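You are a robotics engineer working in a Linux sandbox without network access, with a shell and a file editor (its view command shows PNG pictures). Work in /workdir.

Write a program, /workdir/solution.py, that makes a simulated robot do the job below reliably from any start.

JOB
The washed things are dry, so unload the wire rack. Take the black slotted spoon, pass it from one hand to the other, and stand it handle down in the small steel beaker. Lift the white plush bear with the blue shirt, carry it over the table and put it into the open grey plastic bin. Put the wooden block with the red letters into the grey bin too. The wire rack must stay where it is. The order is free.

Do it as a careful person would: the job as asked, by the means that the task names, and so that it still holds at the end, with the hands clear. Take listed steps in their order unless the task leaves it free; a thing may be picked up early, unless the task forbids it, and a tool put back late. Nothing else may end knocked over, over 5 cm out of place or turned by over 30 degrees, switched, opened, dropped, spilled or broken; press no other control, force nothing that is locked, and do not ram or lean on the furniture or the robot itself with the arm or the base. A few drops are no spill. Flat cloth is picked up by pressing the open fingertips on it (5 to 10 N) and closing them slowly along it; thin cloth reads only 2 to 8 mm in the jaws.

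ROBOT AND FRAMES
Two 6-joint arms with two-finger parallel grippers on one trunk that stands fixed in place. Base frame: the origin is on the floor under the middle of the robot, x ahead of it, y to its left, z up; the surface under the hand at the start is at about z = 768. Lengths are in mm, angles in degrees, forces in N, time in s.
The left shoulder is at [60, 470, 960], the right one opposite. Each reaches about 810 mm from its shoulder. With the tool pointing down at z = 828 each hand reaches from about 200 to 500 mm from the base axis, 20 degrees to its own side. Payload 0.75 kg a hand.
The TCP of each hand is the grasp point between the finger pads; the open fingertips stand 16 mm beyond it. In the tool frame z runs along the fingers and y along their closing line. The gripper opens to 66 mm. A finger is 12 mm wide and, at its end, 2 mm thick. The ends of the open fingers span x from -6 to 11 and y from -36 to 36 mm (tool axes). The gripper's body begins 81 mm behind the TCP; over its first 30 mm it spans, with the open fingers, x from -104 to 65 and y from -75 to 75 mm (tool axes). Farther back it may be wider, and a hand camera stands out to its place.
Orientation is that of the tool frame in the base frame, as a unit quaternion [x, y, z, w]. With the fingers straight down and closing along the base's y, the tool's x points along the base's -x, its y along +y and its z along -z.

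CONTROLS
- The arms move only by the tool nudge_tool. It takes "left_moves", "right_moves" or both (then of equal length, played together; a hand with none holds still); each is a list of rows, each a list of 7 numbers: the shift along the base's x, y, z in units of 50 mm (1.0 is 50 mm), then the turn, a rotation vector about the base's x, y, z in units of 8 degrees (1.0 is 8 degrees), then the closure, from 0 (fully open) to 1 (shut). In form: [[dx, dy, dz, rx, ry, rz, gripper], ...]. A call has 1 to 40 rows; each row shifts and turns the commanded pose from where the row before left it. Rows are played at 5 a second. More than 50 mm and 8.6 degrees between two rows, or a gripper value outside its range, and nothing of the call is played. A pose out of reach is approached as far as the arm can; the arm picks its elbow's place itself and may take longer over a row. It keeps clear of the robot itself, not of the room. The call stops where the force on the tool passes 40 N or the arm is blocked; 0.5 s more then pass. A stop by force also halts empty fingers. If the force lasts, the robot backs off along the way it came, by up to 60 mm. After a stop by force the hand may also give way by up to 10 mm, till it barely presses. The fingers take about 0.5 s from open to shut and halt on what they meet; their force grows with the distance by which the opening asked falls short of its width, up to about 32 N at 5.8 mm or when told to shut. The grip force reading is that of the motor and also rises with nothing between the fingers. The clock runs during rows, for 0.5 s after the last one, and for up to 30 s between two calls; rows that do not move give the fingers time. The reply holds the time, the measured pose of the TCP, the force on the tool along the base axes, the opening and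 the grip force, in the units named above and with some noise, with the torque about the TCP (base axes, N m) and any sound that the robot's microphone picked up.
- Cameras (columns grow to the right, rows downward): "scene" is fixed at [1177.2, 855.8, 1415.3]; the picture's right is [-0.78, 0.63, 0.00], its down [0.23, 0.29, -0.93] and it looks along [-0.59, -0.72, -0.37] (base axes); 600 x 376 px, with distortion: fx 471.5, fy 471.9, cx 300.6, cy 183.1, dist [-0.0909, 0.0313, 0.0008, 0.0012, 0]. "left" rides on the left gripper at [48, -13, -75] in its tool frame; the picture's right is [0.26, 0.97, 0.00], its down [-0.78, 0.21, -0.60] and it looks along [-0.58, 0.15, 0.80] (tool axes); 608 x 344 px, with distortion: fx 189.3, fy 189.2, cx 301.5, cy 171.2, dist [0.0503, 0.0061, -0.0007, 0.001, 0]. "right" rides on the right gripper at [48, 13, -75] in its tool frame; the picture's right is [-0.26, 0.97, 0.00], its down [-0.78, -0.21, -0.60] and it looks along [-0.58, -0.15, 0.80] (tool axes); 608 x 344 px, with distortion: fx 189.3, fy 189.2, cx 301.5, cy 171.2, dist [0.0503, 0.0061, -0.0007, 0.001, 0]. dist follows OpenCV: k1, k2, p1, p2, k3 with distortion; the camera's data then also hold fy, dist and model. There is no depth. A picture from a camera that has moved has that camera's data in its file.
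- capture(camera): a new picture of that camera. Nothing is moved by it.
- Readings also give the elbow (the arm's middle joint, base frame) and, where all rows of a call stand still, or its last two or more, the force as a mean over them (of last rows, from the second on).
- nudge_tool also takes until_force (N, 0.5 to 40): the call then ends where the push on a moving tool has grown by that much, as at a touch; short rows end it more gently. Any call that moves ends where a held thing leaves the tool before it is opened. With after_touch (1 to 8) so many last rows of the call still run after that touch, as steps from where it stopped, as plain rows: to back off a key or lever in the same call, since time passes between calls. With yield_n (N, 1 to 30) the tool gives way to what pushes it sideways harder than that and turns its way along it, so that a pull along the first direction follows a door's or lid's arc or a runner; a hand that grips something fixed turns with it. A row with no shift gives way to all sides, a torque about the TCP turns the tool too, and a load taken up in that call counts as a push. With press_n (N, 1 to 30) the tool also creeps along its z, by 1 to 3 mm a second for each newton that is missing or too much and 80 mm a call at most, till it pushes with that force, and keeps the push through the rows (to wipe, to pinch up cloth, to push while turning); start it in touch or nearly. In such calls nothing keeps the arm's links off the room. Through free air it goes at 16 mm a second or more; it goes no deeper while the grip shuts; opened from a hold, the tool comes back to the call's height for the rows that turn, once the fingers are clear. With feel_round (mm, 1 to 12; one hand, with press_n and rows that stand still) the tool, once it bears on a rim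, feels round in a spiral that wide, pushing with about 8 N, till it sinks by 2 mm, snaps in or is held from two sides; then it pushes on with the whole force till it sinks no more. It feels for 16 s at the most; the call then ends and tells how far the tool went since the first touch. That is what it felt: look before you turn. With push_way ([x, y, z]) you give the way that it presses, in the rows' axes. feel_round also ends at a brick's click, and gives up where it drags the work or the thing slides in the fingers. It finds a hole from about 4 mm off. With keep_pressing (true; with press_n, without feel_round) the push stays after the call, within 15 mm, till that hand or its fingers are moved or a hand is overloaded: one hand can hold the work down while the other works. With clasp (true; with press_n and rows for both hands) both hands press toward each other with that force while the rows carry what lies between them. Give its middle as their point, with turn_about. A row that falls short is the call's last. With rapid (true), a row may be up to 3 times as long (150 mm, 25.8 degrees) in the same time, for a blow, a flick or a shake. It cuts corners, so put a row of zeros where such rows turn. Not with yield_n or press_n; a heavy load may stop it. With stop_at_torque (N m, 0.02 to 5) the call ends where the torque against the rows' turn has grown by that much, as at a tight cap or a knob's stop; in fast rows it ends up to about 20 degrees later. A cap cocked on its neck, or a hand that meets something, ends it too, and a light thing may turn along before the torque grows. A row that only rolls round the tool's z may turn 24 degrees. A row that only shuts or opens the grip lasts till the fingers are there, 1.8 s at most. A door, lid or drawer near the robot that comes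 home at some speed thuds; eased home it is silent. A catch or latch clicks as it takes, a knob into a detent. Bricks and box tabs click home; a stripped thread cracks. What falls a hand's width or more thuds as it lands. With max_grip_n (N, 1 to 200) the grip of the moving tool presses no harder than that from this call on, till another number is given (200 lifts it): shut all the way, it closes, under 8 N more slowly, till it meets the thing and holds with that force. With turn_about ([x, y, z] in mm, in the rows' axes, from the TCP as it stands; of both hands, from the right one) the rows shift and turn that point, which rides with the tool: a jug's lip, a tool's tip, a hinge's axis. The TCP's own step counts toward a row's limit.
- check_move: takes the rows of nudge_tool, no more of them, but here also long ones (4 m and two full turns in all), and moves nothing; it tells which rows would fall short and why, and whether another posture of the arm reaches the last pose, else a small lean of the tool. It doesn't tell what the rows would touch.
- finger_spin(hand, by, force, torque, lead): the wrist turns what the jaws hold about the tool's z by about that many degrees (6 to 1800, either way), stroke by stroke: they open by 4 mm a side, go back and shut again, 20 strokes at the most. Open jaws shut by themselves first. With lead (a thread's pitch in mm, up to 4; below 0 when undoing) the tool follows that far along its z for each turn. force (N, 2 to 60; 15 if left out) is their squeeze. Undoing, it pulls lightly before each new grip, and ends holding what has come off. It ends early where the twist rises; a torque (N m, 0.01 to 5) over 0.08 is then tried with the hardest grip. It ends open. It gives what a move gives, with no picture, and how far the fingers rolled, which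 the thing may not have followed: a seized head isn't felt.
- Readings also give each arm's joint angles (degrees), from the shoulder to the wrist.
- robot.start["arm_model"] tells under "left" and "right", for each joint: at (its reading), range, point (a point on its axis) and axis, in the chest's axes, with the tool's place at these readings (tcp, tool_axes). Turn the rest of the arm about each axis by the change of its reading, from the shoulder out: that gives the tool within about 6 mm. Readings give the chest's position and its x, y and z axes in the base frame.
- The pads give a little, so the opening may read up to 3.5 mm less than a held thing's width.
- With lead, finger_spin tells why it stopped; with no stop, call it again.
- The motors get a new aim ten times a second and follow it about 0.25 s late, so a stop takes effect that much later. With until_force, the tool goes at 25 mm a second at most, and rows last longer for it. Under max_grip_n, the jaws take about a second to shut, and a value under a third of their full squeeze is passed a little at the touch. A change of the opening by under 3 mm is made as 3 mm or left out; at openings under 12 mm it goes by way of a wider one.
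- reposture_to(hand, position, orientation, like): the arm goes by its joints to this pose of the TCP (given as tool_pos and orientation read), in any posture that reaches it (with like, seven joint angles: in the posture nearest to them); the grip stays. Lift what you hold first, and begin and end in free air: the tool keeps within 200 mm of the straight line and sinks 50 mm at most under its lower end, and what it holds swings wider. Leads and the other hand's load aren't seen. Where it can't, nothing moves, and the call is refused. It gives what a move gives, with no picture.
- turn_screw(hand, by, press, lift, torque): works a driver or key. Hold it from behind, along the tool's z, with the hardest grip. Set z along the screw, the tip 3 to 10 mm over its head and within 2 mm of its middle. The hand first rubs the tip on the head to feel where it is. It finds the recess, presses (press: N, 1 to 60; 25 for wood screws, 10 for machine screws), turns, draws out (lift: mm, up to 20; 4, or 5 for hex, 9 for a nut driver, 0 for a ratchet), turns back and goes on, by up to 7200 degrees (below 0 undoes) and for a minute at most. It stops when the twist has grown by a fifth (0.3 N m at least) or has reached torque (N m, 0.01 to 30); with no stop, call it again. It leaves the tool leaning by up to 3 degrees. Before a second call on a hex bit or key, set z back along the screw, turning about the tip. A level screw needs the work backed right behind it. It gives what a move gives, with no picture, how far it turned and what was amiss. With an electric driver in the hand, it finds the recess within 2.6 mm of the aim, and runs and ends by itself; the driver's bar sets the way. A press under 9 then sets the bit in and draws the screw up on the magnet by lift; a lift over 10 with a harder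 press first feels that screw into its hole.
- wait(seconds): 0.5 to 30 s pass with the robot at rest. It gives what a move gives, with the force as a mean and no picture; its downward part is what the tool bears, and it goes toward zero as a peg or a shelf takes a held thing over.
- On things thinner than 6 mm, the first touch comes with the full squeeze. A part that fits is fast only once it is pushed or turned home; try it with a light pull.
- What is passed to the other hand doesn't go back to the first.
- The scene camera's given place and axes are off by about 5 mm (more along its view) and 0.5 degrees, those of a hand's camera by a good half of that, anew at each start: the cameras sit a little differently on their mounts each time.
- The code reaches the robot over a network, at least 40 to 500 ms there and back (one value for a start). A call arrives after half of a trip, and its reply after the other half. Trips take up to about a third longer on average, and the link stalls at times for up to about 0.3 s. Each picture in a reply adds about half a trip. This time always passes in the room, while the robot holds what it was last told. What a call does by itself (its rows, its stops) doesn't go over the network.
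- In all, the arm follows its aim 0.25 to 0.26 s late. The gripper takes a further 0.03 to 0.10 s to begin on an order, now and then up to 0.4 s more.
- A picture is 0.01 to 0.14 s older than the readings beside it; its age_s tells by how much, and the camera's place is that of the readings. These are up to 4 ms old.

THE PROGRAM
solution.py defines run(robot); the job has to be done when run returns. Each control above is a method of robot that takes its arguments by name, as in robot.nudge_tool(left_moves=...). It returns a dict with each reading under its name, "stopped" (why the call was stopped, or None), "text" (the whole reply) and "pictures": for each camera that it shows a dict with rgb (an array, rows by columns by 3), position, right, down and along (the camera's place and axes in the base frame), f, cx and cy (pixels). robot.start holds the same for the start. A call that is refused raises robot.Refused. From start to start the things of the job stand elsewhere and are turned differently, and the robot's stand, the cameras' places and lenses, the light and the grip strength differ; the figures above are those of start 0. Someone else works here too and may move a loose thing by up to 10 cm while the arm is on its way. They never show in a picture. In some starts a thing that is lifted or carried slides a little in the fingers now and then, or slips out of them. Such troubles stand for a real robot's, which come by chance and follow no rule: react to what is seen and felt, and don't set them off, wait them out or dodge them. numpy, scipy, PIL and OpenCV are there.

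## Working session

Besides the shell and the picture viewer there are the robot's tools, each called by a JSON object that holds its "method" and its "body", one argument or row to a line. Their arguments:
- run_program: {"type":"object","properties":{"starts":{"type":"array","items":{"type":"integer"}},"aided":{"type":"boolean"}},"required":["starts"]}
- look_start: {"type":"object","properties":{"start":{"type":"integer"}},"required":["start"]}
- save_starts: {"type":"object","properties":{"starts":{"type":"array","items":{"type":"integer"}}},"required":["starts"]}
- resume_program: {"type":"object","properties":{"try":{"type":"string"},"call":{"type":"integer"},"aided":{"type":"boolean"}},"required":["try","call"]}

Start 0 reads:
t: 0.0
left_tool_pos: [345.5, 77.9, 1028.5]
left_orientation: [0.0, 1.0, 0.006, -0.003]
left_wrist_force: [0.3, -1.1, 0.9]
left_torque: [0.03, -0.02, 0.02]
left_width: 65.9
left_grip_force: 0.0
left_joint angles: [54.0, 26.9, 0.0, 57.8, 0.0, 96.1, 53.9]
left_elbow: [171.1, 316.9, 1201.1]
right_tool_pos: [335.2, -250.7, 1082.2]
right_orientation: [-0.001, 1.0, -0.004, -0.003]
right_wrist_force: [-0.2, 0.5, -0.5]
right_torque: [0.04, 0.0, -0.01]
right_width: 65.9
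right_grip_force: 0.1
right_joint angles: [38.6, -0.9, 0.0, 86.9, -0.1, 94.6, 38.5]
right_elbow: [102.8, -436.0, 1261.0]
chest position: [0.1, -0.2, 959.7]
chest axes: [[1.0, -0.0002, 0.0], [0.0002, 1.0, 0.0], [0.0, 0.0, 1.0]]
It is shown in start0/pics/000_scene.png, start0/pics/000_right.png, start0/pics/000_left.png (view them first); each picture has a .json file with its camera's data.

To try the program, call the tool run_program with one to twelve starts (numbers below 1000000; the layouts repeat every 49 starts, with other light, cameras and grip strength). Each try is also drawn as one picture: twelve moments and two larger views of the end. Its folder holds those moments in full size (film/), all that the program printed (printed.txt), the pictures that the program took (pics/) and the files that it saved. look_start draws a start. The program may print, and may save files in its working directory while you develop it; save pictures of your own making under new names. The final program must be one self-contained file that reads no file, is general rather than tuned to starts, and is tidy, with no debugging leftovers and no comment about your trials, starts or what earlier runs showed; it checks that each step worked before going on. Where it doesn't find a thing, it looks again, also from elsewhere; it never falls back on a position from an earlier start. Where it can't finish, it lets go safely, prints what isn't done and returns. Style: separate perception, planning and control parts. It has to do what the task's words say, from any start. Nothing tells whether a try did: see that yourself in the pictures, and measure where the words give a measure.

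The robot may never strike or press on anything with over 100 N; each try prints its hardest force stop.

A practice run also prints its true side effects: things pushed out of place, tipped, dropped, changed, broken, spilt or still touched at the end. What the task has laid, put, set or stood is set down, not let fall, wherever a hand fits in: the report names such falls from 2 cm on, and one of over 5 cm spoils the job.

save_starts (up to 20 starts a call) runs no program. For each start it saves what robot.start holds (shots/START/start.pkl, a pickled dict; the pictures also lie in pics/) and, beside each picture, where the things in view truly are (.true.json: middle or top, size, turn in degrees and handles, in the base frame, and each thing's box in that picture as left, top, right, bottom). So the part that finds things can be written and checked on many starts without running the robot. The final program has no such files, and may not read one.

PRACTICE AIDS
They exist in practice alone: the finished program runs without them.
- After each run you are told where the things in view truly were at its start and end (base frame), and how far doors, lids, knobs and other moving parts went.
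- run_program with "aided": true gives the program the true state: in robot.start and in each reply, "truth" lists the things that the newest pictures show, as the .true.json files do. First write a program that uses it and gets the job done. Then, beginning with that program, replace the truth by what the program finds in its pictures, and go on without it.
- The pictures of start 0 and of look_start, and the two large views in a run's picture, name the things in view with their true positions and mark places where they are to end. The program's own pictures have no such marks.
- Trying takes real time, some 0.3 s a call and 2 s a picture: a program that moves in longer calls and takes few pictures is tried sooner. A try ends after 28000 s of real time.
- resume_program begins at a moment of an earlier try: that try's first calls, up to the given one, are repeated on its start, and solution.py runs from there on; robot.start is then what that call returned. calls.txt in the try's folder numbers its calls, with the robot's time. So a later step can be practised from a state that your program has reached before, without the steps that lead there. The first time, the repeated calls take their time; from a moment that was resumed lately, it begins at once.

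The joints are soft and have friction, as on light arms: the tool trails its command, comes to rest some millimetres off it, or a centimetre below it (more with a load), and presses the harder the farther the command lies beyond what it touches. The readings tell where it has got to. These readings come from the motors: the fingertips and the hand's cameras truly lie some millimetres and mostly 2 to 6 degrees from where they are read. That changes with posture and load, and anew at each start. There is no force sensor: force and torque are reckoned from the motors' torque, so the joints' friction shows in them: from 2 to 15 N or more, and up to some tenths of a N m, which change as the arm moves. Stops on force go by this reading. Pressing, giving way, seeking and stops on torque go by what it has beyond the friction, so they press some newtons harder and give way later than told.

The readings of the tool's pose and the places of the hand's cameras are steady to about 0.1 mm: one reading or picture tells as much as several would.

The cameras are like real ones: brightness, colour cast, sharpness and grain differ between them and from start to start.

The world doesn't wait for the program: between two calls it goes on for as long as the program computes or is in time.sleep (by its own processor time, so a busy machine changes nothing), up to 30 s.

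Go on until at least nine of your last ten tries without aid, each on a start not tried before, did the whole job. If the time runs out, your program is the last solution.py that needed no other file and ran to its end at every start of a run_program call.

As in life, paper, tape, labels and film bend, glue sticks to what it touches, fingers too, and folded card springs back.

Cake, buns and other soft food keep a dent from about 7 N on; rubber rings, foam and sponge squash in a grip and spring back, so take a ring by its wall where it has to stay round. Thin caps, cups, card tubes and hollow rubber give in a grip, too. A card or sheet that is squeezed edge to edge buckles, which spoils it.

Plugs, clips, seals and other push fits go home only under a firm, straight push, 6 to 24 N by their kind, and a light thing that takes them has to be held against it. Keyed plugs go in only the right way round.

```bash
cd /workdir; ls -laR . | head -50; cat start0/pics/*.json; nproc; free -g; python3 -V; pip list 2>/dev/null
```

```text
.:
total 16
drwxr-xr-x  4 agent agent 4096 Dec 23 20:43 .
drwxr-xr-x 22 root  root  4096 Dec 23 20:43 ..
drwxr-xr-x  2 agent agent 4096 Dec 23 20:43 pics
drwxr-xr-x  3 agent agent 4096 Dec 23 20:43 start0

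./pics:
total 8
drwxr-xr-x 2 agent agent 4096 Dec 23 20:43 .
drwxr-xr-x 4 agent agent 4096 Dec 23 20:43 ..

./start0:
total 12
drwxr-xr-x 3 agent agent 4096 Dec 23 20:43 .
drwxr-xr-x 4 agent agent 4096 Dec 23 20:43 ..
drwxr-xr-x 2 agent agent 4096 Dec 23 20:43 pics

./start0/pics:
total 816
drwxr-xr-x 2 agent agent   4096 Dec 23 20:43 .
drwxr-xr-x 3 agent agent   4096 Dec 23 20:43 ..
-rw-r--r-- 1 agent agent    272 Jan  1  1970 000_left.json
-rw-r--r-- 1 agent agent 275392 Jan  1  1970 000_left.png
-rw-r--r-- 1 agent agent    276 Jan  1  1970 000_right.json
-rw-r--r-- 1 agent agent 257203 Jan  1  1970 000_right.png
-rw-r--r-- 1 agent agent    273 Jan  1  1970 000_scene.json
-rw-r--r-- 1 agent agent 276159 Jan  1  1970 000_scene.png
{"position": [297.8, 64.1, 1104.0], "right": [-0.2555, 0.9667, 0.0125], "down": [0.7803, 0.1986, 0.5929], "along": [0.5707, 0.1613, -0.8052], "f": 189.3, "cx": 301.5, "cy": 171.2, "fy": 189.2, "dist": [0.0503, 0.0061, -0.0007, 0.001, 0], "model": "radial", "age_s": 0.075}{"position": [286.2, -237.3, 1157.4], "right": [0.2556, 0.9667, -0.0092], "down": [0.7799, -0.2006, 0.5928], "along": [0.5712, -0.1587, -0.8053], "f": 189.3, "cx": 301.5, "cy": 171.2, "fy": 189.2, "dist": [0.0503, 0.0061, -0.0007, 0.001, 0], "model": "radial", "age_s": 0.075}{"position": [1177.2, 855.8, 1415.3], "right": [-0.7767, 0.6299, 0.0], "down": [0.2316, 0.2855, -0.93], "along": [-0.5858, -0.7223, -0.3676], "f": 471.5, "cx": 300.6, "cy": 183.1, "fy": 471.9, "dist": [-0.0909, 0.0313, 0.0008, 0.0012, 0], "model": "radial", "age_s": 0.072}2
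               total        used        free      shared  buff/cache   available
Mem:               3           0           3           0           0           3
Swap:              0           0           0
Python 3.13.15
```

View /workdir/start0/pics/000_scene.png

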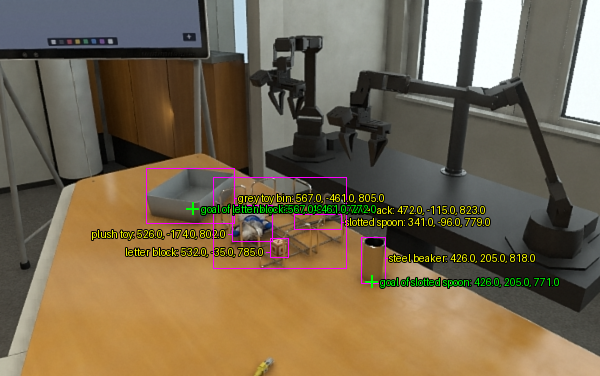

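View /workdir/start0/pics/000_right.png

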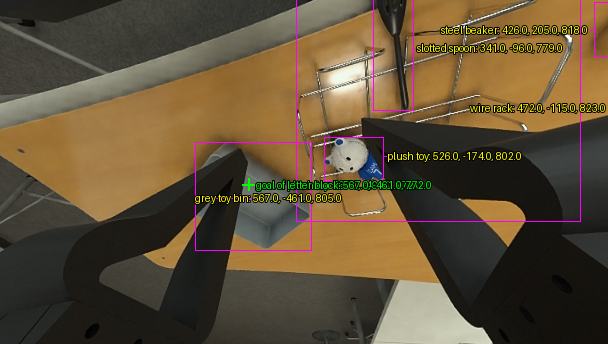

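View /workdir/start0/pics/000_left.png

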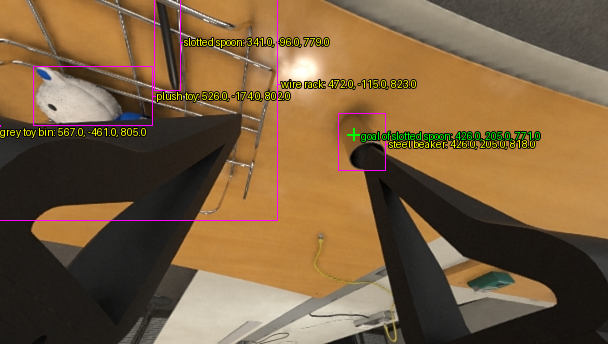

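{"method": "save_starts", "body": {
  "starts": [0,1,2,3,4,5,6,7,8,9,10,11,12,13,14,15,16,17,18,19]
}}

```text
shots/0: start.pkl, pics/000_scene.true.json, pics/000_right.true.json, pics/000_left.true.json
shots/1: start.pkl, pics/000_scene.true.json, pics/000_right.true.json, pics/000_left.true.json
shots/2: start.pkl, pics/000_scene.true.json, pics/000_right.true.json, pics/000_left.true.json
shots/3: start.pkl, pics/000_scene.true.json, pics/000_right.true.json, pics/000_left.true.json
shots/4: start.pkl, pics/000_scene.true.json, pics/000_right.true.json, pics/000_left.true.json
shots/5: start.pkl, pics/000_scene.true.json, pics/000_right.true.json, pics/000_left.true.json
shots/6: start.pkl, pics/000_scene.true.json, pics/000_right.true.json, pics/000_left.true.json
shots/7: start.pkl, pics/000_scene.true.json, pics/000_right.true.json, pics/000_left.true.json
shots/8: start.pkl, pics/000_scene.true.json, pics/000_right.true.json, pics/000_left.true.json
shots/9: start.pkl, pics/000_scene.true.json, pics/000_right.true.json, pics/000_left.true.json
shots/10: start.pkl, pics/000_scene.true.json, pics/000_right.true.json, pics/000_left.true.json
shots/11: start.pkl, pics/000_scene.true.json, pics/000_right.true.json, pics/000_left.true.json
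shots/12: start.pkl, pics/000_scene.true.json, pics/000_right.true.json, pics/000_left.true.json
shots/13: start.pkl, pics/000_scene.true.json, pics/000_right.true.json, pics/000_left.true.json
shots/14: start.pkl, pics/000_scene.true.json, pics/000_right.true.json, pics/000_left.true.json
shots/15: start.pkl, pics/000_scene.true.json, pics/000_right.true.json, pics/000_left.true.json
shots/16: start.pkl, pics/000_scene.true.json, pics/000_right.true.json, pics/000_left.true.json
shots/17: start.pkl, pics/000_scene.true.json, pics/000_right.true.json, pics/000_left.true.json
shots/18: start.pkl, pics/000_scene.true.json, pics/000_right.true.json, pics/000_left.true.json
shots/19: start.pkl, pics/000_scene.true.json, pics/000_right.true.json, pics/000_left.true.json
```

```bash
cd /workdir; python3 -c "
import numpy, scipy, cv2, PIL
print(numpy.__version__, scipy.__version__, cv2.__version__, PIL.__version__)
import importlib
for m in ['torch','sklearn','skimage','matplotlib','numba','mujoco','jax']:
    try:
        importlib.import_module(m); print(m,'ok')
    except Exception as e: print(m,'no')
"; which gcc g++ cc clang; ls shots | head; ls -R shots/0
```

```text
2.3.5 1.16.1 4.12.0 12.3.0
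torch no
sklearn no
skimage no
matplotlib no
numba no
mujoco ok
jax no
0
1
10
11
12
13
14
15
16
17
shots/0:
pics
start.pkl

shots/0/pics:
000_left.json
000_left.png
000_left.true.json
000_right.json
000_right.png
000_right.true.json
000_scene.json
000_scene.png
000_scene.true.jsonwhich: no gcc in (/usr/local/sbin:/usr/local/bin:/usr/sbin:/usr/bin:/sbin:/bin)
which: no g++ in (/usr/local/sbin:/usr/local/bin:/usr/sbin:/usr/bin:/sbin:/bin)
which: no cc in (/usr/local/sbin:/usr/local/bin:/usr/sbin:/usr/bin:/sbin:/bin)
which: no clang in (/usr/local/sbin:/usr/local/bin:/usr/sbin:/usr/bin:/sbin:/bin)
```

```bash
cd /workdir; cat shots/0/pics/000_scene.true.json; echo; cat shots/0/pics/000_right.true.json; echo; python3 -c "
import pickle, numpy as np
d=pickle.load(open('shots/0/start.pkl','rb'))
for k,v in d.items():
    if k=='pictures':
        for c,p in v.items():
            print(c,{a:(b.shape if hasattr(b,'shape') and a=='rgb' else b) for a,b in p.items()})
    else: print(repr(k),v)
"
```

```text
{"time_s": 0.0, "things": [{"name": "slotted spoon", "centre": [341.0, -96.0, 779.0], "size": [41.0, 12.0, 208.0], "yaw": -84.0, "tilt": 99, "foot_top_z": [758.0, 801.0], "box": [294, 214, 341, 229]}, {"name": "steel beaker", "top": [426.0, 205.0, 771.0], "size": [32.0, 32.0], "yaw": 82.0}, {"name": "plush toy", "centre": [526.0, -174.0, 802.0], "corners": [[594.0, -117.0, 808.0], [552.0, -87.0, 811.0], [459.0, -213.0, 811.0], [519.0, -251.0, 791.0]], "top_z": 840.0, "box": [232, 205, 272, 241]}, {"name": "grey toy bin", "top": [567.0, -461.0, 772.0], "size": [224.0, 156.0], "yaw": -147.0}, {"name": "letter block", "centre": [532.0, -35.0, 785.0], "size": [34.0, 34.0, 34.0], "yaw": -90.0, "tilt": 0, "foot_top_z": [768.0, 802.0], "box": [270, 238, 288, 257]}, {"name": "steel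 beaker", "centre": [426.0, 205.0, 818.0], "size": [52.0, 51.0, 100.0], "yaw": 82.0, "tilt": 0, "foot_top_z": [768.0, 868.0], "box": [361, 237, 385, 283]}, {"name": "wire rack", "centre": [472.0, -115.0, 823.0], "size": [327.0, 292.0, 112.0], "yaw": -91.0, "tilt": 0, "foot_top_z": [767.0, 879.0], "box": [213, 177, 346, 268]}, {"name": "grey toy bin", "centre": [567.0, -461.0, 805.0], "size": [260.0, 190.0, 75.0], "yaw": -147.0, "tilt": 0, "foot_top_z": [768.0, 843.0], "box": [146, 168, 234, 223]}]}
{"time_s": 0.0, "things": [{"name": "slotted spoon", "centre": [341.0, -96.0, 779.0], "size": [41.0, 12.0, 208.0], "yaw": -84.0, "tilt": 99, "foot_top_z": [758.0, 801.0], "box": [373, -8, 413, 110]}, {"name": "steel beaker", "top": [426.0, 205.0, 771.0], "size": [32.0, 32.0], "yaw": 82.0}, {"name": "plush toy", "centre": [526.0, -174.0, 802.0], "corners": [[594.0, -117.0, 808.0], [552.0, -87.0, 811.0], [459.0, -213.0, 811.0], [519.0, -251.0, 791.0]], "top_z": 840.0, "box": [324, 137, 383, 181]}, {"name": "grey toy bin", "top": [567.0, -461.0, 772.0], "size": [224.0, 156.0], "yaw": -147.0}, {"name": "letter block", "centre": [532.0, -35.0, 785.0], "size": [34.0, 34.0, 34.0], "yaw": -90.0, "tilt": 0, "foot_top_z": [768.0, 802.0]}, {"name": "steel beaker", "centre": [426.0, 205.0, 818.0], "size": [52.0, 51.0, 100.0], "yaw": 82.0, "tilt": 0, "foot_top_z": [768.0, 868.0], "box": [594, 2, 659, 56]}, {"name": "wire rack", "centre": [472.0, -115.0, 823.0], "size": [327.0, 292.0, 112.0], "yaw": -91.0, "tilt": 0, "foot_top_z": [767.0, 879.0], "box": [296, -9, 580, 221]}, {"name": "grey toy bin", "centre": [567.0, -461.0, 805.0], "size": [260.0, 190.0, 75.0], "yaw": -147.0, "tilt": 0, "foot_top_z": [768.0, 843.0], "box": [195, 142, 311, 250]}]}
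'stopped' None
'text' t: 0.0
left_tool_pos: [345.5, 77.9, 1028.5]
left_orientation: [0.0, 1.0, 0.006, -0.003]
left_wrist_force: [0.3, -1.1, 0.9]
left_torque: [0.03, -0.02, 0.02]
left_width: 65.9
left_grip_force: 0.0
left_joint angles: [54.0, 26.9, 0.0, 57.8, 0.0, 96.1, 53.9]
left_elbow: [171.1, 316.9, 1201.1]
right_tool_pos: [335.2, -250.7, 1082.2]
right_orientation: [-0.001, 1.0, -0.004, -0.003]
right_wrist_force: [-0.2, 0.5, -0.5]
right_torque: [0.04, 0.0, -0.01]
right_width: 65.9
right_grip_force: 0.1
right_joint angles: [38.6, -0.9, 0.0, 86.9, -0.1, 94.6, 38.5]
right_elbow: [102.8, -436.0, 1261.0]
chest position: [0.1, -0.2, 959.7]
chest axes: [[1.0, -0.0002, 0.0], [0.0002, 1.0, 0.0], [0.0, 0.0, 1.0]]
't' 0.0
'left_tool_pos' [345.5, 77.9, 1028.5]
'left_orientation' [0.0, 1.0, 0.006, -0.003]
'left_wrist_force' [0.3, -1.1, 0.9]
'left_torque' [0.03, -0.02, 0.02]
'left_width' 65.9
'left_grip_force' 0.0
'left_joint angles' [54.0, 26.9, 0.0, 57.8, 0.0, 96.1, 53.9]
'left_elbow' [171.1, 316.9, 1201.1]
'right_tool_pos' [335.2, -250.7, 1082.2]
'right_orientation' [-0.001, 1.0, -0.004, -0.003]
'right_wrist_force' [-0.2, 0.5, -0.5]
'right_torque' [0.04, 0.0, -0.01]
'right_width' 65.9
'right_grip_force' 0.1
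'right_joint angles' [38.6, -0.9, 0.0, 86.9, -0.1, 94.6, 38.5]
'right_elbow' [102.8, -436.0, 1261.0]
'chest position' [0.1, -0.2, 959.7]
'chest axes' [[1.0, -0.0002, 0.0], [0.0002, 1.0, 0.0], [0.0, 0.0, 1.0]]
scene {'position': array([1177.2,  855.8, 1415.3]), 'right': array([-0.7767,  0.6299,  0.    ]), 'down': array([ 0.2316,  0.2855, -0.93  ]), 'along': array([-0.5858, -0.7223, -0.3676]), 'f': 471.5, 'cx': 300.6, 'cy': 183.1, 'fy': 471.9, 'dist': array([-0.0909,  0.0313,  0.0008,  0.0012,  0.    ]), 'model': 'radial', 'age_s': 0.072, 'rgb': (376, 600, 3)}
right {'position': array([ 286.2, -237.3, 1157.4]), 'right': array([ 0.2556,  0.9667, -0.0092]), 'down': array([ 0.7799, -0.2006,  0.5928]), 'along': array([ 0.5712, -0.1587, -0.8053]), 'f': 189.3, 'cx': 301.5, 'cy': 171.2, 'fy': 189.2, 'dist': array([ 0.0503,  0.0061, -0.0007,  0.001 ,  0.    ]), 'model': 'radial', 'age_s': 0.075, 'rgb': (344, 608, 3)}
left {'position': array([ 297.8,   64.1, 1104. ]), 'right': array([-0.2555,  0.9667,  0.0125]), 'down': array([0.7803, 0.1986, 0.5929]), 'along': array([ 0.5707,  0.1613, -0.8052]), 'f': 189.3, 'cx': 301.5, 'cy': 171.2, 'fy': 189.2, 'dist': array([ 0.0503,  0.0061, -0.0007,  0.001 ,  0.    ]), 'model': 'radial', 'age_s': 0.075, 'rgb': (344, 608, 3)}
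'arm_model' {'left': {'at': [53.95, 26.92, 0.0, 57.8, -0.04, 96.08, 53.94], 'range': [[-175.0, 175.0], [-104.0, 70.0], [0.0, 0.0], [2.0, 178.0], [-175.0, 175.0], [-105.0, 126.0], [-175.0, 175.0]], 'point': [[60.0, 470.0, -48.0], [60.0, 470.0, 0.0], [60.0, 470.0, 0.0], [171.2, 317.3, 240.5], [288.3, 156.2, 258.9], [346.9, 75.7, 268.1], [346.1, 77.0, 163.4]], 'axis': [[0.0, 0.0, -1.0], [0.8085, 0.5884, 0.0], [0.0, 0.0, 0.0], [0.8085, 0.5884, 0.0], [-0.5859, 0.8051, -0.092], [0.8085, 0.5885, 0.0007], [0.0077, -0.0118, 0.9999]], 'slides': [False, False, False, False, False, False, False], 'tcp': [345.5, 78.1, 68.4], 'tool_axes': [[-1.0, -0.0007, 0.0069], [-0.0007, 0.9999, 0.0118], [-0.0069, 0.0118, -0.9999]]}, 'right': {'at': [38.59, -0.92, 0.0, 86.88, -0.05, 94.59, 38.48], 'range': [[-175.0, 175.0], [-104.0, 70.0], [0.0, 0.0], [2.0, 178.0], [-175.0, 175.0], [-105.0, 126.0], [-175.0, 175.0]], 'point': [[60.0, -470.0, -48.1], [60.0, -470.0, 0.0], [60.0, -470.0, 0.0], [102.8, -435.8, 300.9], [258.7, -311.4, 315.0], [336.7, -249.2, 322.0], [336.0, -249.9, 217.3]], 'axis': [[0.0, 0.0, 1.0], [-0.6238, 0.7816, 0.0], [0.0, 0.0, 0.0], [-0.6238, 0.7816, 0.0], [0.7797, 0.6222, 0.0703], [-0.6237, 0.7816, -0.0009], [-0.007, -0.0068, -1.0]], 'slides': [False, False, False, False, False, False, False], 'tcp': [335.4, -250.5, 122.3], 'tool_axes': [[-1.0, -0.0011, 0.0063], [-0.0012, 1.0, -0.0068], [-0.0063, -0.0068, -1.0]]}}
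```

```bash
cd /workdir; mkdir -p dev view; cat > dev/mont.py <<'E'
import sys, cv2, numpy as np
def montage(ims, cols, out, scale=1.0):
    ims=[cv2.resize(i,None,fx=scale,fy=scale,interpolation=cv2.INTER_CUBIC if scale>1 else cv2.INTER_AREA) if scale!=1 else i for i in ims]
    h=max(i.shape[0] for i in ims); w=max(i.shape[1] for i in ims)
    rows=(len(ims)+cols-1)//cols
    M=np.zeros((rows*h,cols*w,3),np.uint8)
    for k,i in enumerate(ims):
        r,c=divmod(k,cols); M[r*h:r*h+i.shape[0],c*w:c*w+i.shape[1]]=i
    cv2.imwrite(out,M)
if __name__=='__main__':
    out=sys.argv[1]; cols=int(sys.argv[2]); scale=float(sys.argv[3])
    ims=[]
    for f in sys.argv[4:]:
        i=cv2.imread(f); cv2.putText(i,'/'.join(f.split('/')[-3:]),(3,12),0,0.4,(0,255,255),1); ims.append(i)
    montage(ims,cols,out,scale)
E
python3 dev/mont.py view/a.png 3 1 shots/{0,1,2,3,4,5,6,7,8}/pics/000_scene.png
```

```text
(no output)
```

View /workdir/view/a.png

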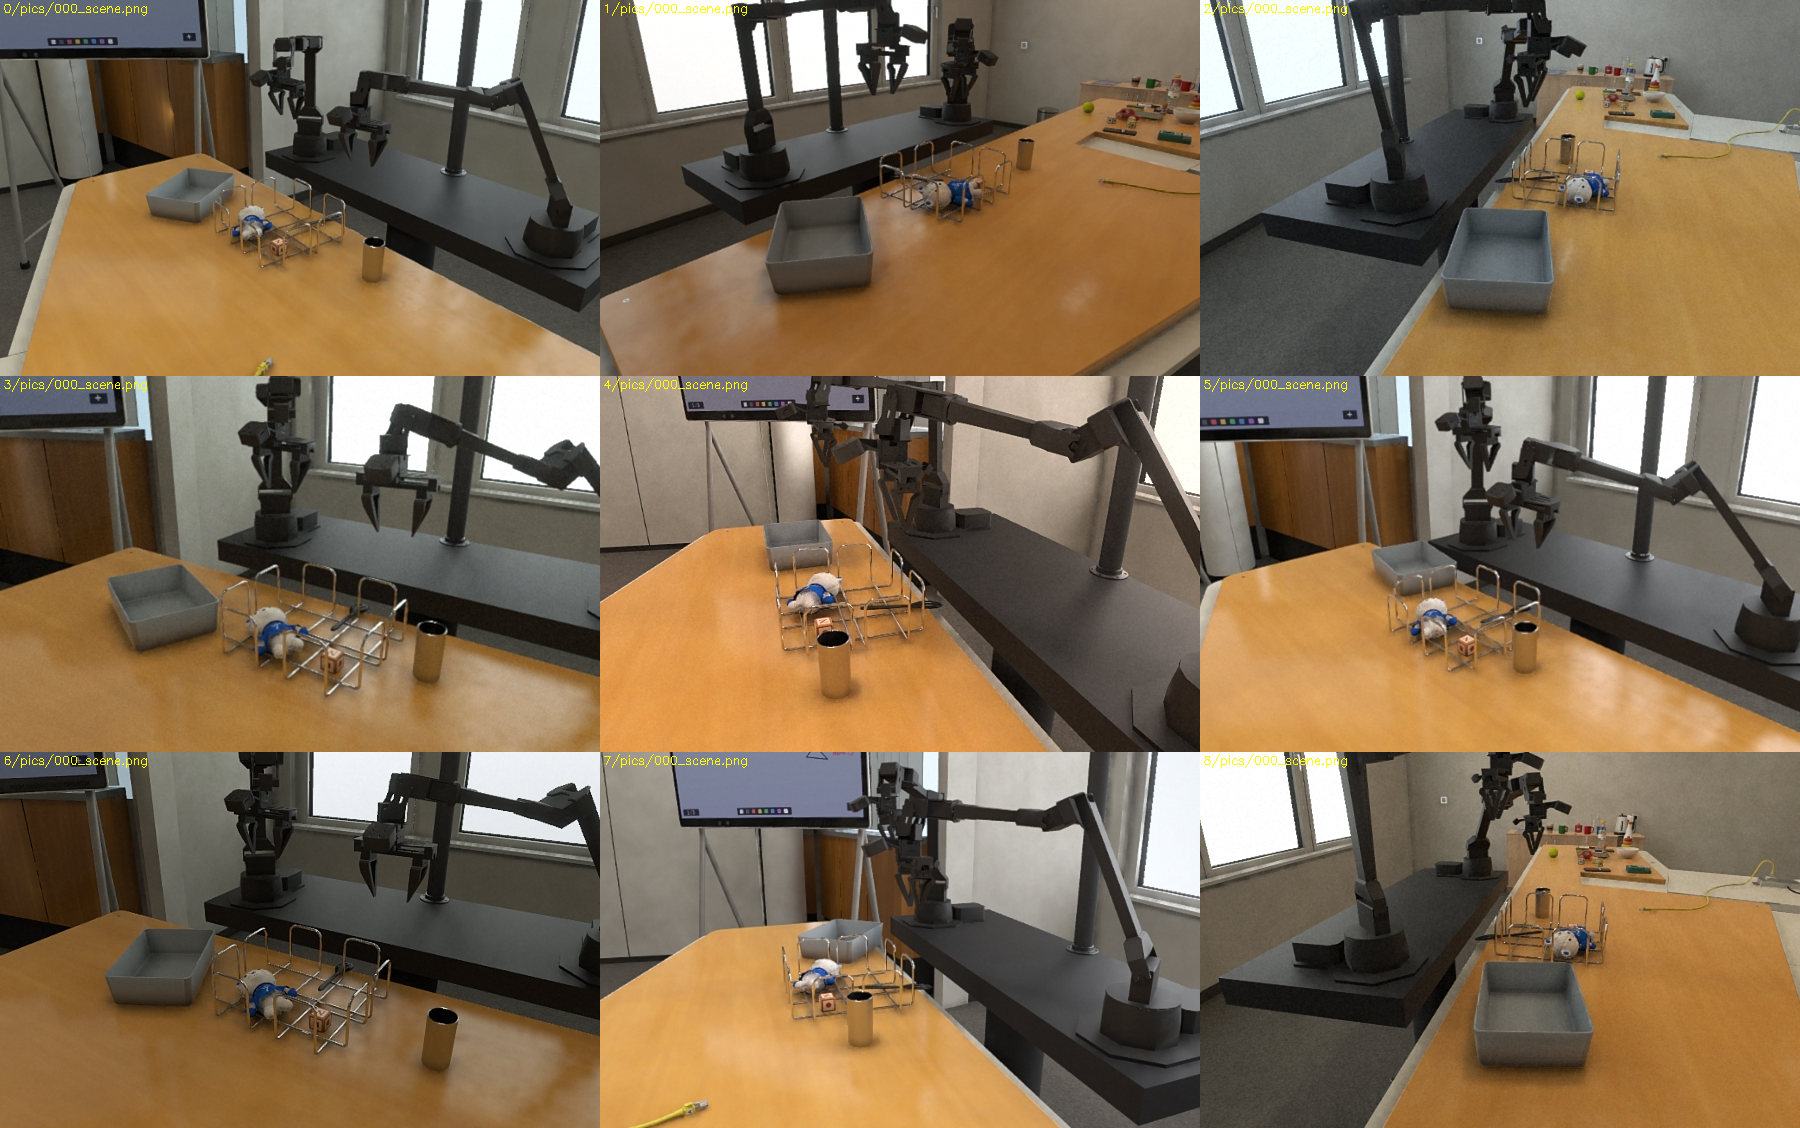

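{"method": "save_starts", "body": {
  "starts": [20,21,22,23,24,25,26,27,28,29,30,31,32,33,34,35,36,37,38,39]
}}

```text
shots/20: start.pkl, pics/000_scene.true.json, pics/000_right.true.json, pics/000_left.true.json
shots/21: start.pkl, pics/000_scene.true.json, pics/000_right.true.json, pics/000_left.true.json
shots/22: start.pkl, pics/000_scene.true.json, pics/000_right.true.json, pics/000_left.true.json
shots/23: start.pkl, pics/000_scene.true.json, pics/000_right.true.json, pics/000_left.true.json
shots/24: start.pkl, pics/000_scene.true.json, pics/000_right.true.json, pics/000_left.true.json
shots/25: start.pkl, pics/000_scene.true.json, pics/000_right.true.json, pics/000_left.true.json
shots/26: start.pkl, pics/000_scene.true.json, pics/000_right.true.json, pics/000_left.true.json
shots/27: start.pkl, pics/000_scene.true.json, pics/000_right.true.json, pics/000_left.true.json
shots/28: start.pkl, pics/000_scene.true.json, pics/000_right.true.json, pics/000_left.true.json
shots/29: start.pkl, pics/000_scene.true.json, pics/000_right.true.json, pics/000_left.true.json
shots/30: start.pkl, pics/000_scene.true.json, pics/000_right.true.json, pics/000_left.true.json
shots/31: start.pkl, pics/000_scene.true.json, pics/000_right.true.json, pics/000_left.true.json
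shots/32: start.pkl, pics/000_scene.true.json, pics/000_right.true.json, pics/000_left.true.json
shots/33: start.pkl, pics/000_scene.true.json, pics/000_right.true.json, pics/000_left.true.json
shots/34: start.pkl, pics/000_scene.true.json, pics/000_right.true.json, pics/000_left.true.json
shots/35: start.pkl, pics/000_scene.true.json, pics/000_right.true.json, pics/000_left.true.json
shots/36: start.pkl, pics/000_scene.true.json, pics/000_right.true.json, pics/000_left.true.json
shots/37: start.pkl, pics/000_scene.true.json, pics/000_right.true.json, pics/000_left.true.json
shots/38: start.pkl, pics/000_scene.true.json, pics/000_right.true.json, pics/000_left.true.json
shots/39: start.pkl, pics/000_scene.true.json, pics/000_right.true.json, pics/000_left.true.json
```

{"method": "save_starts", "body": {
  "starts": [40,41,42,43,44,45,46,47,48,49,50,51,52,53,54,55,56,57,58,59]
}}

```text
shots/40: start.pkl, pics/000_scene.true.json, pics/000_right.true.json, pics/000_left.true.json
shots/41: start.pkl, pics/000_scene.true.json, pics/000_right.true.json, pics/000_left.true.json
shots/42: start.pkl, pics/000_scene.true.json, pics/000_right.true.json, pics/000_left.true.json
shots/43: start.pkl, pics/000_scene.true.json, pics/000_right.true.json, pics/000_left.true.json
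shots/44: start.pkl, pics/000_scene.true.json, pics/000_right.true.json, pics/000_left.true.json
shots/45: start.pkl, pics/000_scene.true.json, pics/000_right.true.json, pics/000_left.true.json
shots/46: start.pkl, pics/000_scene.true.json, pics/000_right.true.json, pics/000_left.true.json
shots/47: start.pkl, pics/000_scene.true.json, pics/000_right.true.json, pics/000_left.true.json
shots/48: start.pkl, pics/000_scene.true.json, pics/000_right.true.json, pics/000_left.true.json
shots/49: start.pkl, pics/000_scene.true.json, pics/000_right.true.json, pics/000_left.true.json
shots/50: start.pkl, pics/000_scene.true.json, pics/000_right.true.json, pics/000_left.true.json
shots/51: start.pkl, pics/000_scene.true.json, pics/000_right.true.json, pics/000_left.true.json
shots/52: start.pkl, pics/000_scene.true.json, pics/000_right.true.json, pics/000_left.true.json
shots/53: start.pkl, pics/000_scene.true.json, pics/000_right.true.json, pics/000_left.true.json
shots/54: start.pkl, pics/000_scene.true.json, pics/000_right.true.json, pics/000_left.true.json
shots/55: start.pkl, pics/000_scene.true.json, pics/000_right.true.json, pics/000_left.true.json
shots/56: start.pkl, pics/000_scene.true.json, pics/000_right.true.json, pics/000_left.true.json
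shots/57: start.pkl, pics/000_scene.true.json, pics/000_right.true.json, pics/000_left.true.json
shots/58: start.pkl, pics/000_scene.true.json, pics/000_right.true.json, pics/000_left.true.json
shots/59: start.pkl, pics/000_scene.true.json, pics/000_right.true.json, pics/000_left.true.json
```

```bash
cd /workdir; cat > dev/tab.py <<'E'
import json,pickle,glob,numpy as np
for s in range(60):
    T={}
    for c in ['scene','left','right']:
        for t in json.load(open(f'shots/{s}/pics/000_{c}.true.json'))['things']:
            if 'centre' in t: T[t['name']]=t
    d=pickle.load(open(f'shots/{s}/start.pkl','rb'))
    def f(n):
        if n not in T: return 'NA'
        t=T[n]; return '%4d %4d %3d y%4s t%3s'%(*t['centre'],t.get('yaw',''),t.get('tilt',''))
    p=T['plush toy']
    print('%2d'%s,'|sp',f('slotted spoon'),'|rk',f('wire rack')[:-5],'|pl',f('plush toy')[:13],p['top_z'],'|bl',f('letter block'),'|bk',f('steel beaker')[:13],'|bin',f('grey toy bin')[:-5])
E
python3 dev/tab.py
```

```text
 0 |sp  341  -96 779 y-84.0 t 99 |rk  472 -115 823 y-91.0 |pl  526 -174 802 840.0 |bl  532  -35 785 y-90.0 t  0 |bk  426  205 818 |bin  567 -461 805 y-147.0
 1 |sp  291  -96 779 y-84.0 t 99 |rk  422 -115 823 y-91.0 |pl  476 -174 802 840.0 |bl  482  -35 785 y-90.0 t  0 |bk  497  245 818 |bin  426 -551 805 y142.0
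 2 |sp  291  -96 779 y-84.0 t 99 |rk  422 -115 823 y-91.0 |pl  476 -174 802 840.0 |bl  482  -35 785 y-90.0 t  0 |bk  394  123 818 |bin  337 -565 805 y101.0
 3 |sp  291  -96 779 y-84.0 t 99 |rk  422 -115 823 y-91.0 |pl  476 -174 802 840.0 |bl  482  -35 785 y-90.0 t  0 |bk  407  124 818 |bin  526 -456 805 y-115.0
 4 |sp  291  -96 779 y-84.0 t 99 |rk  422 -115 823 y-91.0 |pl  476 -174 802 840.0 |bl  482  -35 785 y-90.0 t  0 |bk  490  145 818 |bin  489 -546 805 y91.0
 5 |sp  291  -96 779 y-84.0 t 99 |rk  422 -115 823 y-91.0 |pl  476 -174 802 840.0 |bl  482  -35 785 y-90.0 t  0 |bk  434  101 818 |bin 
 6 |sp  291  -96 779 y-84.0 t 99 |rk  422 -115 823 y-91.0 |pl  476 -174 802 840.0 |bl  482  -35 785 y-90.0 t  0 |bk  474  196 818 |bin  495 -443 805 y-152.0
 7 |sp  341  -46 779 y-84.0 t 99 |rk  472  -65 823 y-91.0 |pl  526 -124 802 840.0 |bl  532   15 785 y-90.0 t  0 |bk  498  199 818 |bin  395 -442 805 y50.0
 8 |sp  291  -96 779 y-84.0 t 99 |rk  422 -115 823 y-91.0 |pl  476 -174 802 840.0 |bl  482  -35 785 y-90.0 t  0 |bk  374  136 818 |bin 
 9 |sp  291  -46 779 y-84.0 t 99 |rk  422  -65 823 y-91.0 |pl  476 -124 802 840.0 |bl  482   15 785 y-90.0 t  0 |bk  453  257 818 |bin  408 -437 805 y55.0
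10 |sp  291  -96 779 y-84.0 t 99 |rk  422 -115 823 y-91.0 |pl  476 -174 802 840.0 |bl  482  -35 785 y-90.0 t  0 |bk  438  229 818 |bin 
11 |sp  341 -146 779 y-84.0 t 99 |rk  472 -165 823 y-91.0 |pl  526 -224 802 840.0 |bl  532  -85 785 y-90.0 t  0 |bk  538  122 818 |bin  531 -581 805 y-103.0
12 |sp  291  -96 779 y-84.0 t 99 |rk  422 -115 823 y-91.0 |pl  476 -174 802 840.0 |bl  482  -35 785 y-90.0 t  0 |bk  451  217 818 |bin  354 -395 805 y-179.0
13 |sp  291  -96 779 y-84.0 t 99 |rk  422 -115 823 y-91.0 |pl  476 -174 802 840.0 |bl  482  -35 785 y-90.0 t  0 |bk  471  103 818 |bin  406 -511 805 y-73.0
14 |sp  291 -146 779 y-84.0 t 99 |rk  422 -165 823 y-91.0 |pl  476 -224 802 840.0 |bl  482  -85 785 y-90.0 t  0 |bk  448  190 818 |bin 
15 |sp  291  -96 779 y-84.0 t 99 |rk  422 -115 823 y-91.0 |pl  476 -174 802 840.0 |bl  482  -35 785 y-90.0 t  0 |bk  496  195 818 |bin  379 -474 805 y11.0
16 |sp  341  -96 779 y-84.0 t 99 |rk  472 -115 823 y-91.0 |pl  526 -174 802 840.0 |bl  532  -35 785 y-90.0 t  0 |bk  413  142 818 |bin  522 -527 805 y-153.0
17 |sp  291  -96 779 y-84.0 t 99 |rk  422 -115 823 y-91.0 |pl  476 -174 802 840.0 |bl  482  -35 785 y-90.0 t  0 |bk  426  132 818 |bin  349 -536 805 y106.0
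18 |sp  291  -96 779 y-84.0 t 99 |rk  422 -115 823 y-91.0 |pl  476 -174 802 840.0 |bl  482  -35 785 y-90.0 t  0 |bk  456  104 818 |bin  335 -489 805 y92.0
19 |sp  341  -46 779 y-84.0 t 99 |rk  472  -65 823 y-91.0 |pl  526 -124 802 840.0 |bl  532   15 785 y-90.0 t  0 |bk  532  281 818 |bin  472 -423 805 y46.0
20 |sp  291 -146 779 y-84.0 t 99 |rk  422 -165 823 y-91.0 |pl  476 -224 802 840.0 |bl  482  -85 785 y-90.0 t  0 |bk  387  164 818 |bin  536 -536 805 y96.0
21 |sp  291  -46 779 y-84.0 t 99 |rk  422  -65 823 y-91.0 |pl  476 -124 802 840.0 |bl  482   15 785 y-90.0 t  0 |bk  477  204 818 |bin  341 -390 805 y-176.0
22 |sp  291  -96 779 y-84.0 t 99 |rk  422 -115 823 y-91.0 |pl  476 -174 802 840.0 |bl  482  -35 785 y-90.0 t  0 |bk  456  124 818 |bin  346 -526 805 y-48.0
23 |sp  291  -46 779 y-84.0 t 99 |rk  422  -65 823 y-91.0 |pl  476 -124 802 840.0 |bl  482   15 785 y-90.0 t  0 |bk  375  233 818 |bin  370 -498 805 y-39.0
24 |sp  291  -96 779 y-84.0 t 99 |rk  422 -115 823 y-91.0 |pl  476 -174 802 840.0 |bl  482  -35 785 y-90.0 t  0 |bk  495  174 818 |bin  518 -463 805 y-48.0
25 |sp  291  -96 779 y-84.0 t 99 |rk  422 -115 823 y-91.0 |pl  476 -174 802 840.0 |bl  482  -35 785 y-90.0 t  0 |bk  441  255 818 |bin  359 -518 805 y156.0
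26 |sp  291  -46 779 y-84.0 t 99 |rk  422  -65 823 y-91.0 |pl  476 -124 802 840.0 |bl  482   15 785 y-90.0 t  0 |bk  449  204 818 |bin 
27 |sp  291  -96 779 y-84.0 t 99 |rk  422 -115 823 y-91.0 |pl  476 -174 802 840.0 |bl  482  -35 785 y-90.0 t  0 |bk  473  233 818 |bin  373 -478 805 y-129.0
28 |sp  291 -146 779 y-84.0 t 99 |rk  422 -165 823 y-91.0 |pl  476 -224 802 840.0 |bl  482  -85 785 y-90.0 t  0 |bk  494   97 818 |bin  341 -566 805 y-108.0
29 |sp  341  -96 779 y-84.0 t 99 |rk  472 -115 823 y-91.0 |pl  526 -174 802 840.0 |bl  532  -35 785 y-90.0 t  0 |bk  477  211 818 |bin  563 -500 805 y-30.0
30 |sp  341 -146 779 y-84.0 t 99 |rk  472 -165 823 y-91.0 |pl  526 -224 802 840.0 |bl  532  -85 785 y-90.0 t  0 |bk  511  132 818 |bin 
31 |sp  291  -46 779 y-84.0 t 99 |rk  422  -65 823 y-91.0 |pl  476 -124 802 840.0 |bl  482   15 785 y-90.0 t  0 |bk  396  243 818 |bin  436 -470 805 y-118.0
32 |sp  341  -46 779 y-84.0 t 99 |rk  472  -65 823 y-91.0 |pl  526 -124 802 840.0 |bl  532   15 785 y-90.0 t  0 |bk  425  225 818 |bin  465 -415 805 y145.0
33 |sp  291  -46 779 y-84.0 t 99 |rk  422  -65 823 y-91.0 |pl  476 -124 802 840.0 |bl  482   15 785 y-90.0 t  0 |bk  460  300 818 |bin 
34 |sp  291  -96 779 y-84.0 t 99 |rk  422 -115 823 y-91.0 |pl  476 -174 802 840.0 |bl  482  -35 785 y-90.0 t  0 |bk  404  150 818 |bin  399 -499 805 y112.0
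35 |sp  341  -96 779 y-84.0 t 99 |rk  472 -115 823 y-91.0 |pl  526 -174 802 840.0 |bl  532  -35 785 y-90.0 t  0 |bk  543  188 818 |bin 
36 |sp  291  -96 779 y-84.0 t 99 |rk  422 -115 823 y-91.0 |pl  476 -174 802 840.0 |bl  482  -35 785 y-90.0 t  0 |bk  495  259 818 |bin 
37 |sp  291  -96 779 y-84.0 t 99 |rk  422 -115 823 y-91.0 |pl  476 -174 802 840.0 |bl  482  -35 785 y-90.0 t  0 |bk  397  199 818 |bin  345 -472 805 y88.0
38 |sp  291 -146 779 y-84.0 t 99 |rk  422 -165 823 y-91.0 |pl  476 -224 802 840.0 |bl  482  -85 785 y-90.0 t  0 |bk  438  133 818 |bin 
39 |sp  291 -146 779 y-84.0 t 99 |rk  422 -165 823 y-91.0 |pl  476 -224 802 840.0 |bl  482  -85 785 y-90.0 t  0 |bk  401  151 818 |bin  423 -536 805 y-144.0
40 |sp  341  -96 779 y-84.0 t 99 |rk  472 -115 823 y-91.0 |pl  526 -174 802 840.0 |bl  532  -35 785 y-90.0 t  0 |bk  453  170 818 |bin  465 -541 805 y132.0
41 |sp  291  -96 779 y-84.0 t 99 |rk  422 -115 823 y-91.0 |pl  476 -174 802 840.0 |bl  482  -35 785 y-90.0 t  0 |bk  376  136 818 |bin  404 -533 805 y62.0
42 |sp  291  -46 779 y-84.0 t 99 |rk  422  -65 823 y-91.0 |pl  476 -124 802 840.0 |bl  482   15 785 y-90.0 t  0 |bk  420  232 818 |bin  426 -421 805 y-123.0
43 |sp  291  -46 779 y-84.0 t 99 |rk  422  -65 823 y-91.0 |pl  476 -124 802 840.0 |bl  482   15 785 y-90.0 t  0 |bk  408  160 818 |bin  348 -440 805 y-65.0
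44 |sp  291  -46 779 y-84.0 t 99 |rk  422  -65 823 y-91.0 |pl  476 -124 802 840.0 |bl  482   15 785 y-90.0 t  0 |bk  474  195 818 |bin  381 -392 805 y 6.0
45 |sp  291  -46 779 y-84.0 t 99 |rk  422  -65 823 y-91.0 |pl  476 -124 802 840.0 |bl  482   15 785 y-90.0 t  0 |bk  455  230 818 |bin  492 -429 805 y122.0
46 |sp  291 -146 779 y-84.0 t 99 |rk  422 -165 823 y-91.0 |pl  476 -224 802 840.0 |bl  482  -85 785 y-90.0 t  0 |bk  454  160 818 |bin  387 -609 805 y-78.0
47 |sp  341 -146 779 y-84.0 t 99 |rk  472 -165 823 y-91.0 |pl  526 -224 802 840.0 |bl  532  -85 785 y-90.0 t  0 |bk  541  129 818 |bin  411 -485 805 y-88.0
48 |sp  291  -46 779 y-84.0 t 99 |rk  422  -65 823 y-91.0 |pl  476 -124 802 840.0 |bl  482   15 785 y-90.0 t  0 |bk  417  188 818 |bin  409 -443 805 y107.0
49 |sp  341  -96 779 y-84.0 t 99 |rk  472 -115 823 y-91.0 |pl  526 -174 802 840.0 |bl  532  -35 785 y-90.0 t  0 |bk  426  205 818 |bin 
50 |sp  291  -96 779 y-84.0 t 99 |rk  422 -115 823 y-91.0 |pl  476 -174 802 840.0 |bl  482  -35 785 y-90.0 t  0 |bk  497  245 818 |bin 
51 |sp  291  -96 779 y-84.0 t 99 |rk  422 -115 823 y-91.0 |pl  476 -174 802 840.0 |bl  482  -35 785 y-90.0 t  0 |bk  394  123 818 |bin  337 -565 805 y101.0
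52 |sp  291  -96 779 y-84.0 t 99 |rk  422 -115 823 y-91.0 |pl  476 -174 802 840.0 |bl  482  -35 785 y-90.0 t  0 |bk  407  124 818 |bin  526 -456 805 y-115.0
53 |sp  291  -96 779 y-84.0 t 99 |rk  422 -115 823 y-91.0 |pl  476 -174 802 840.0 |bl  482  -35 785 y-90.0 t  0 |bk  490  145 818 |bin 
54 |sp  291  -96 779 y-84.0 t 99 |rk  422 -115 823 y-91.0 |pl  476 -174 802 840.0 |bl  482  -35 785 y-90.0 t  0 |bk  434  101 818 |bin  318 -492 805 y-102.0
55 |sp  291  -96 779 y-84.0 t 99 |rk  422 -115 823 y-91.0 |pl  476 -174 802 840.0 |bl  482  -35 785 y-90.0 t  0 |bk  474  196 818 |bin  495 -443 805 y-152.0
56 |sp  341  -46 779 y-84.0 t 99 |rk  472  -65 823 y-91.0 |pl  526 -124 802 840.0 |bl  532   15 785 y-90.0 t  0 |bk  498  199 818 |bin  395 -442 805 y50.0
57 |sp  291  -96 779 y-84.0 t 99 |rk  422 -115 823 y-91.0 |pl  476 -174 802 840.0 |bl  482  -35 785 y-90.0 t  0 |bk  374  136 818 |bin 
58 |sp  291  -46 779 y-84.0 t 99 |rk  422  -65 823 y-91.0 |pl  476 -124 802 840.0 |bl  482   15 785 y-90.0 t  0 |bk  453  257 818 |bin  408 -437 805 y55.0
59 |sp  291  -96 779 y-84.0 t 99 |rk  422 -115 823 y-91.0 |pl  476 -174 802 840.0 |bl  482  -35 785 y-90.0 t  0 |bk  438  229 818 |bin  447 -458 805 y166.0
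```

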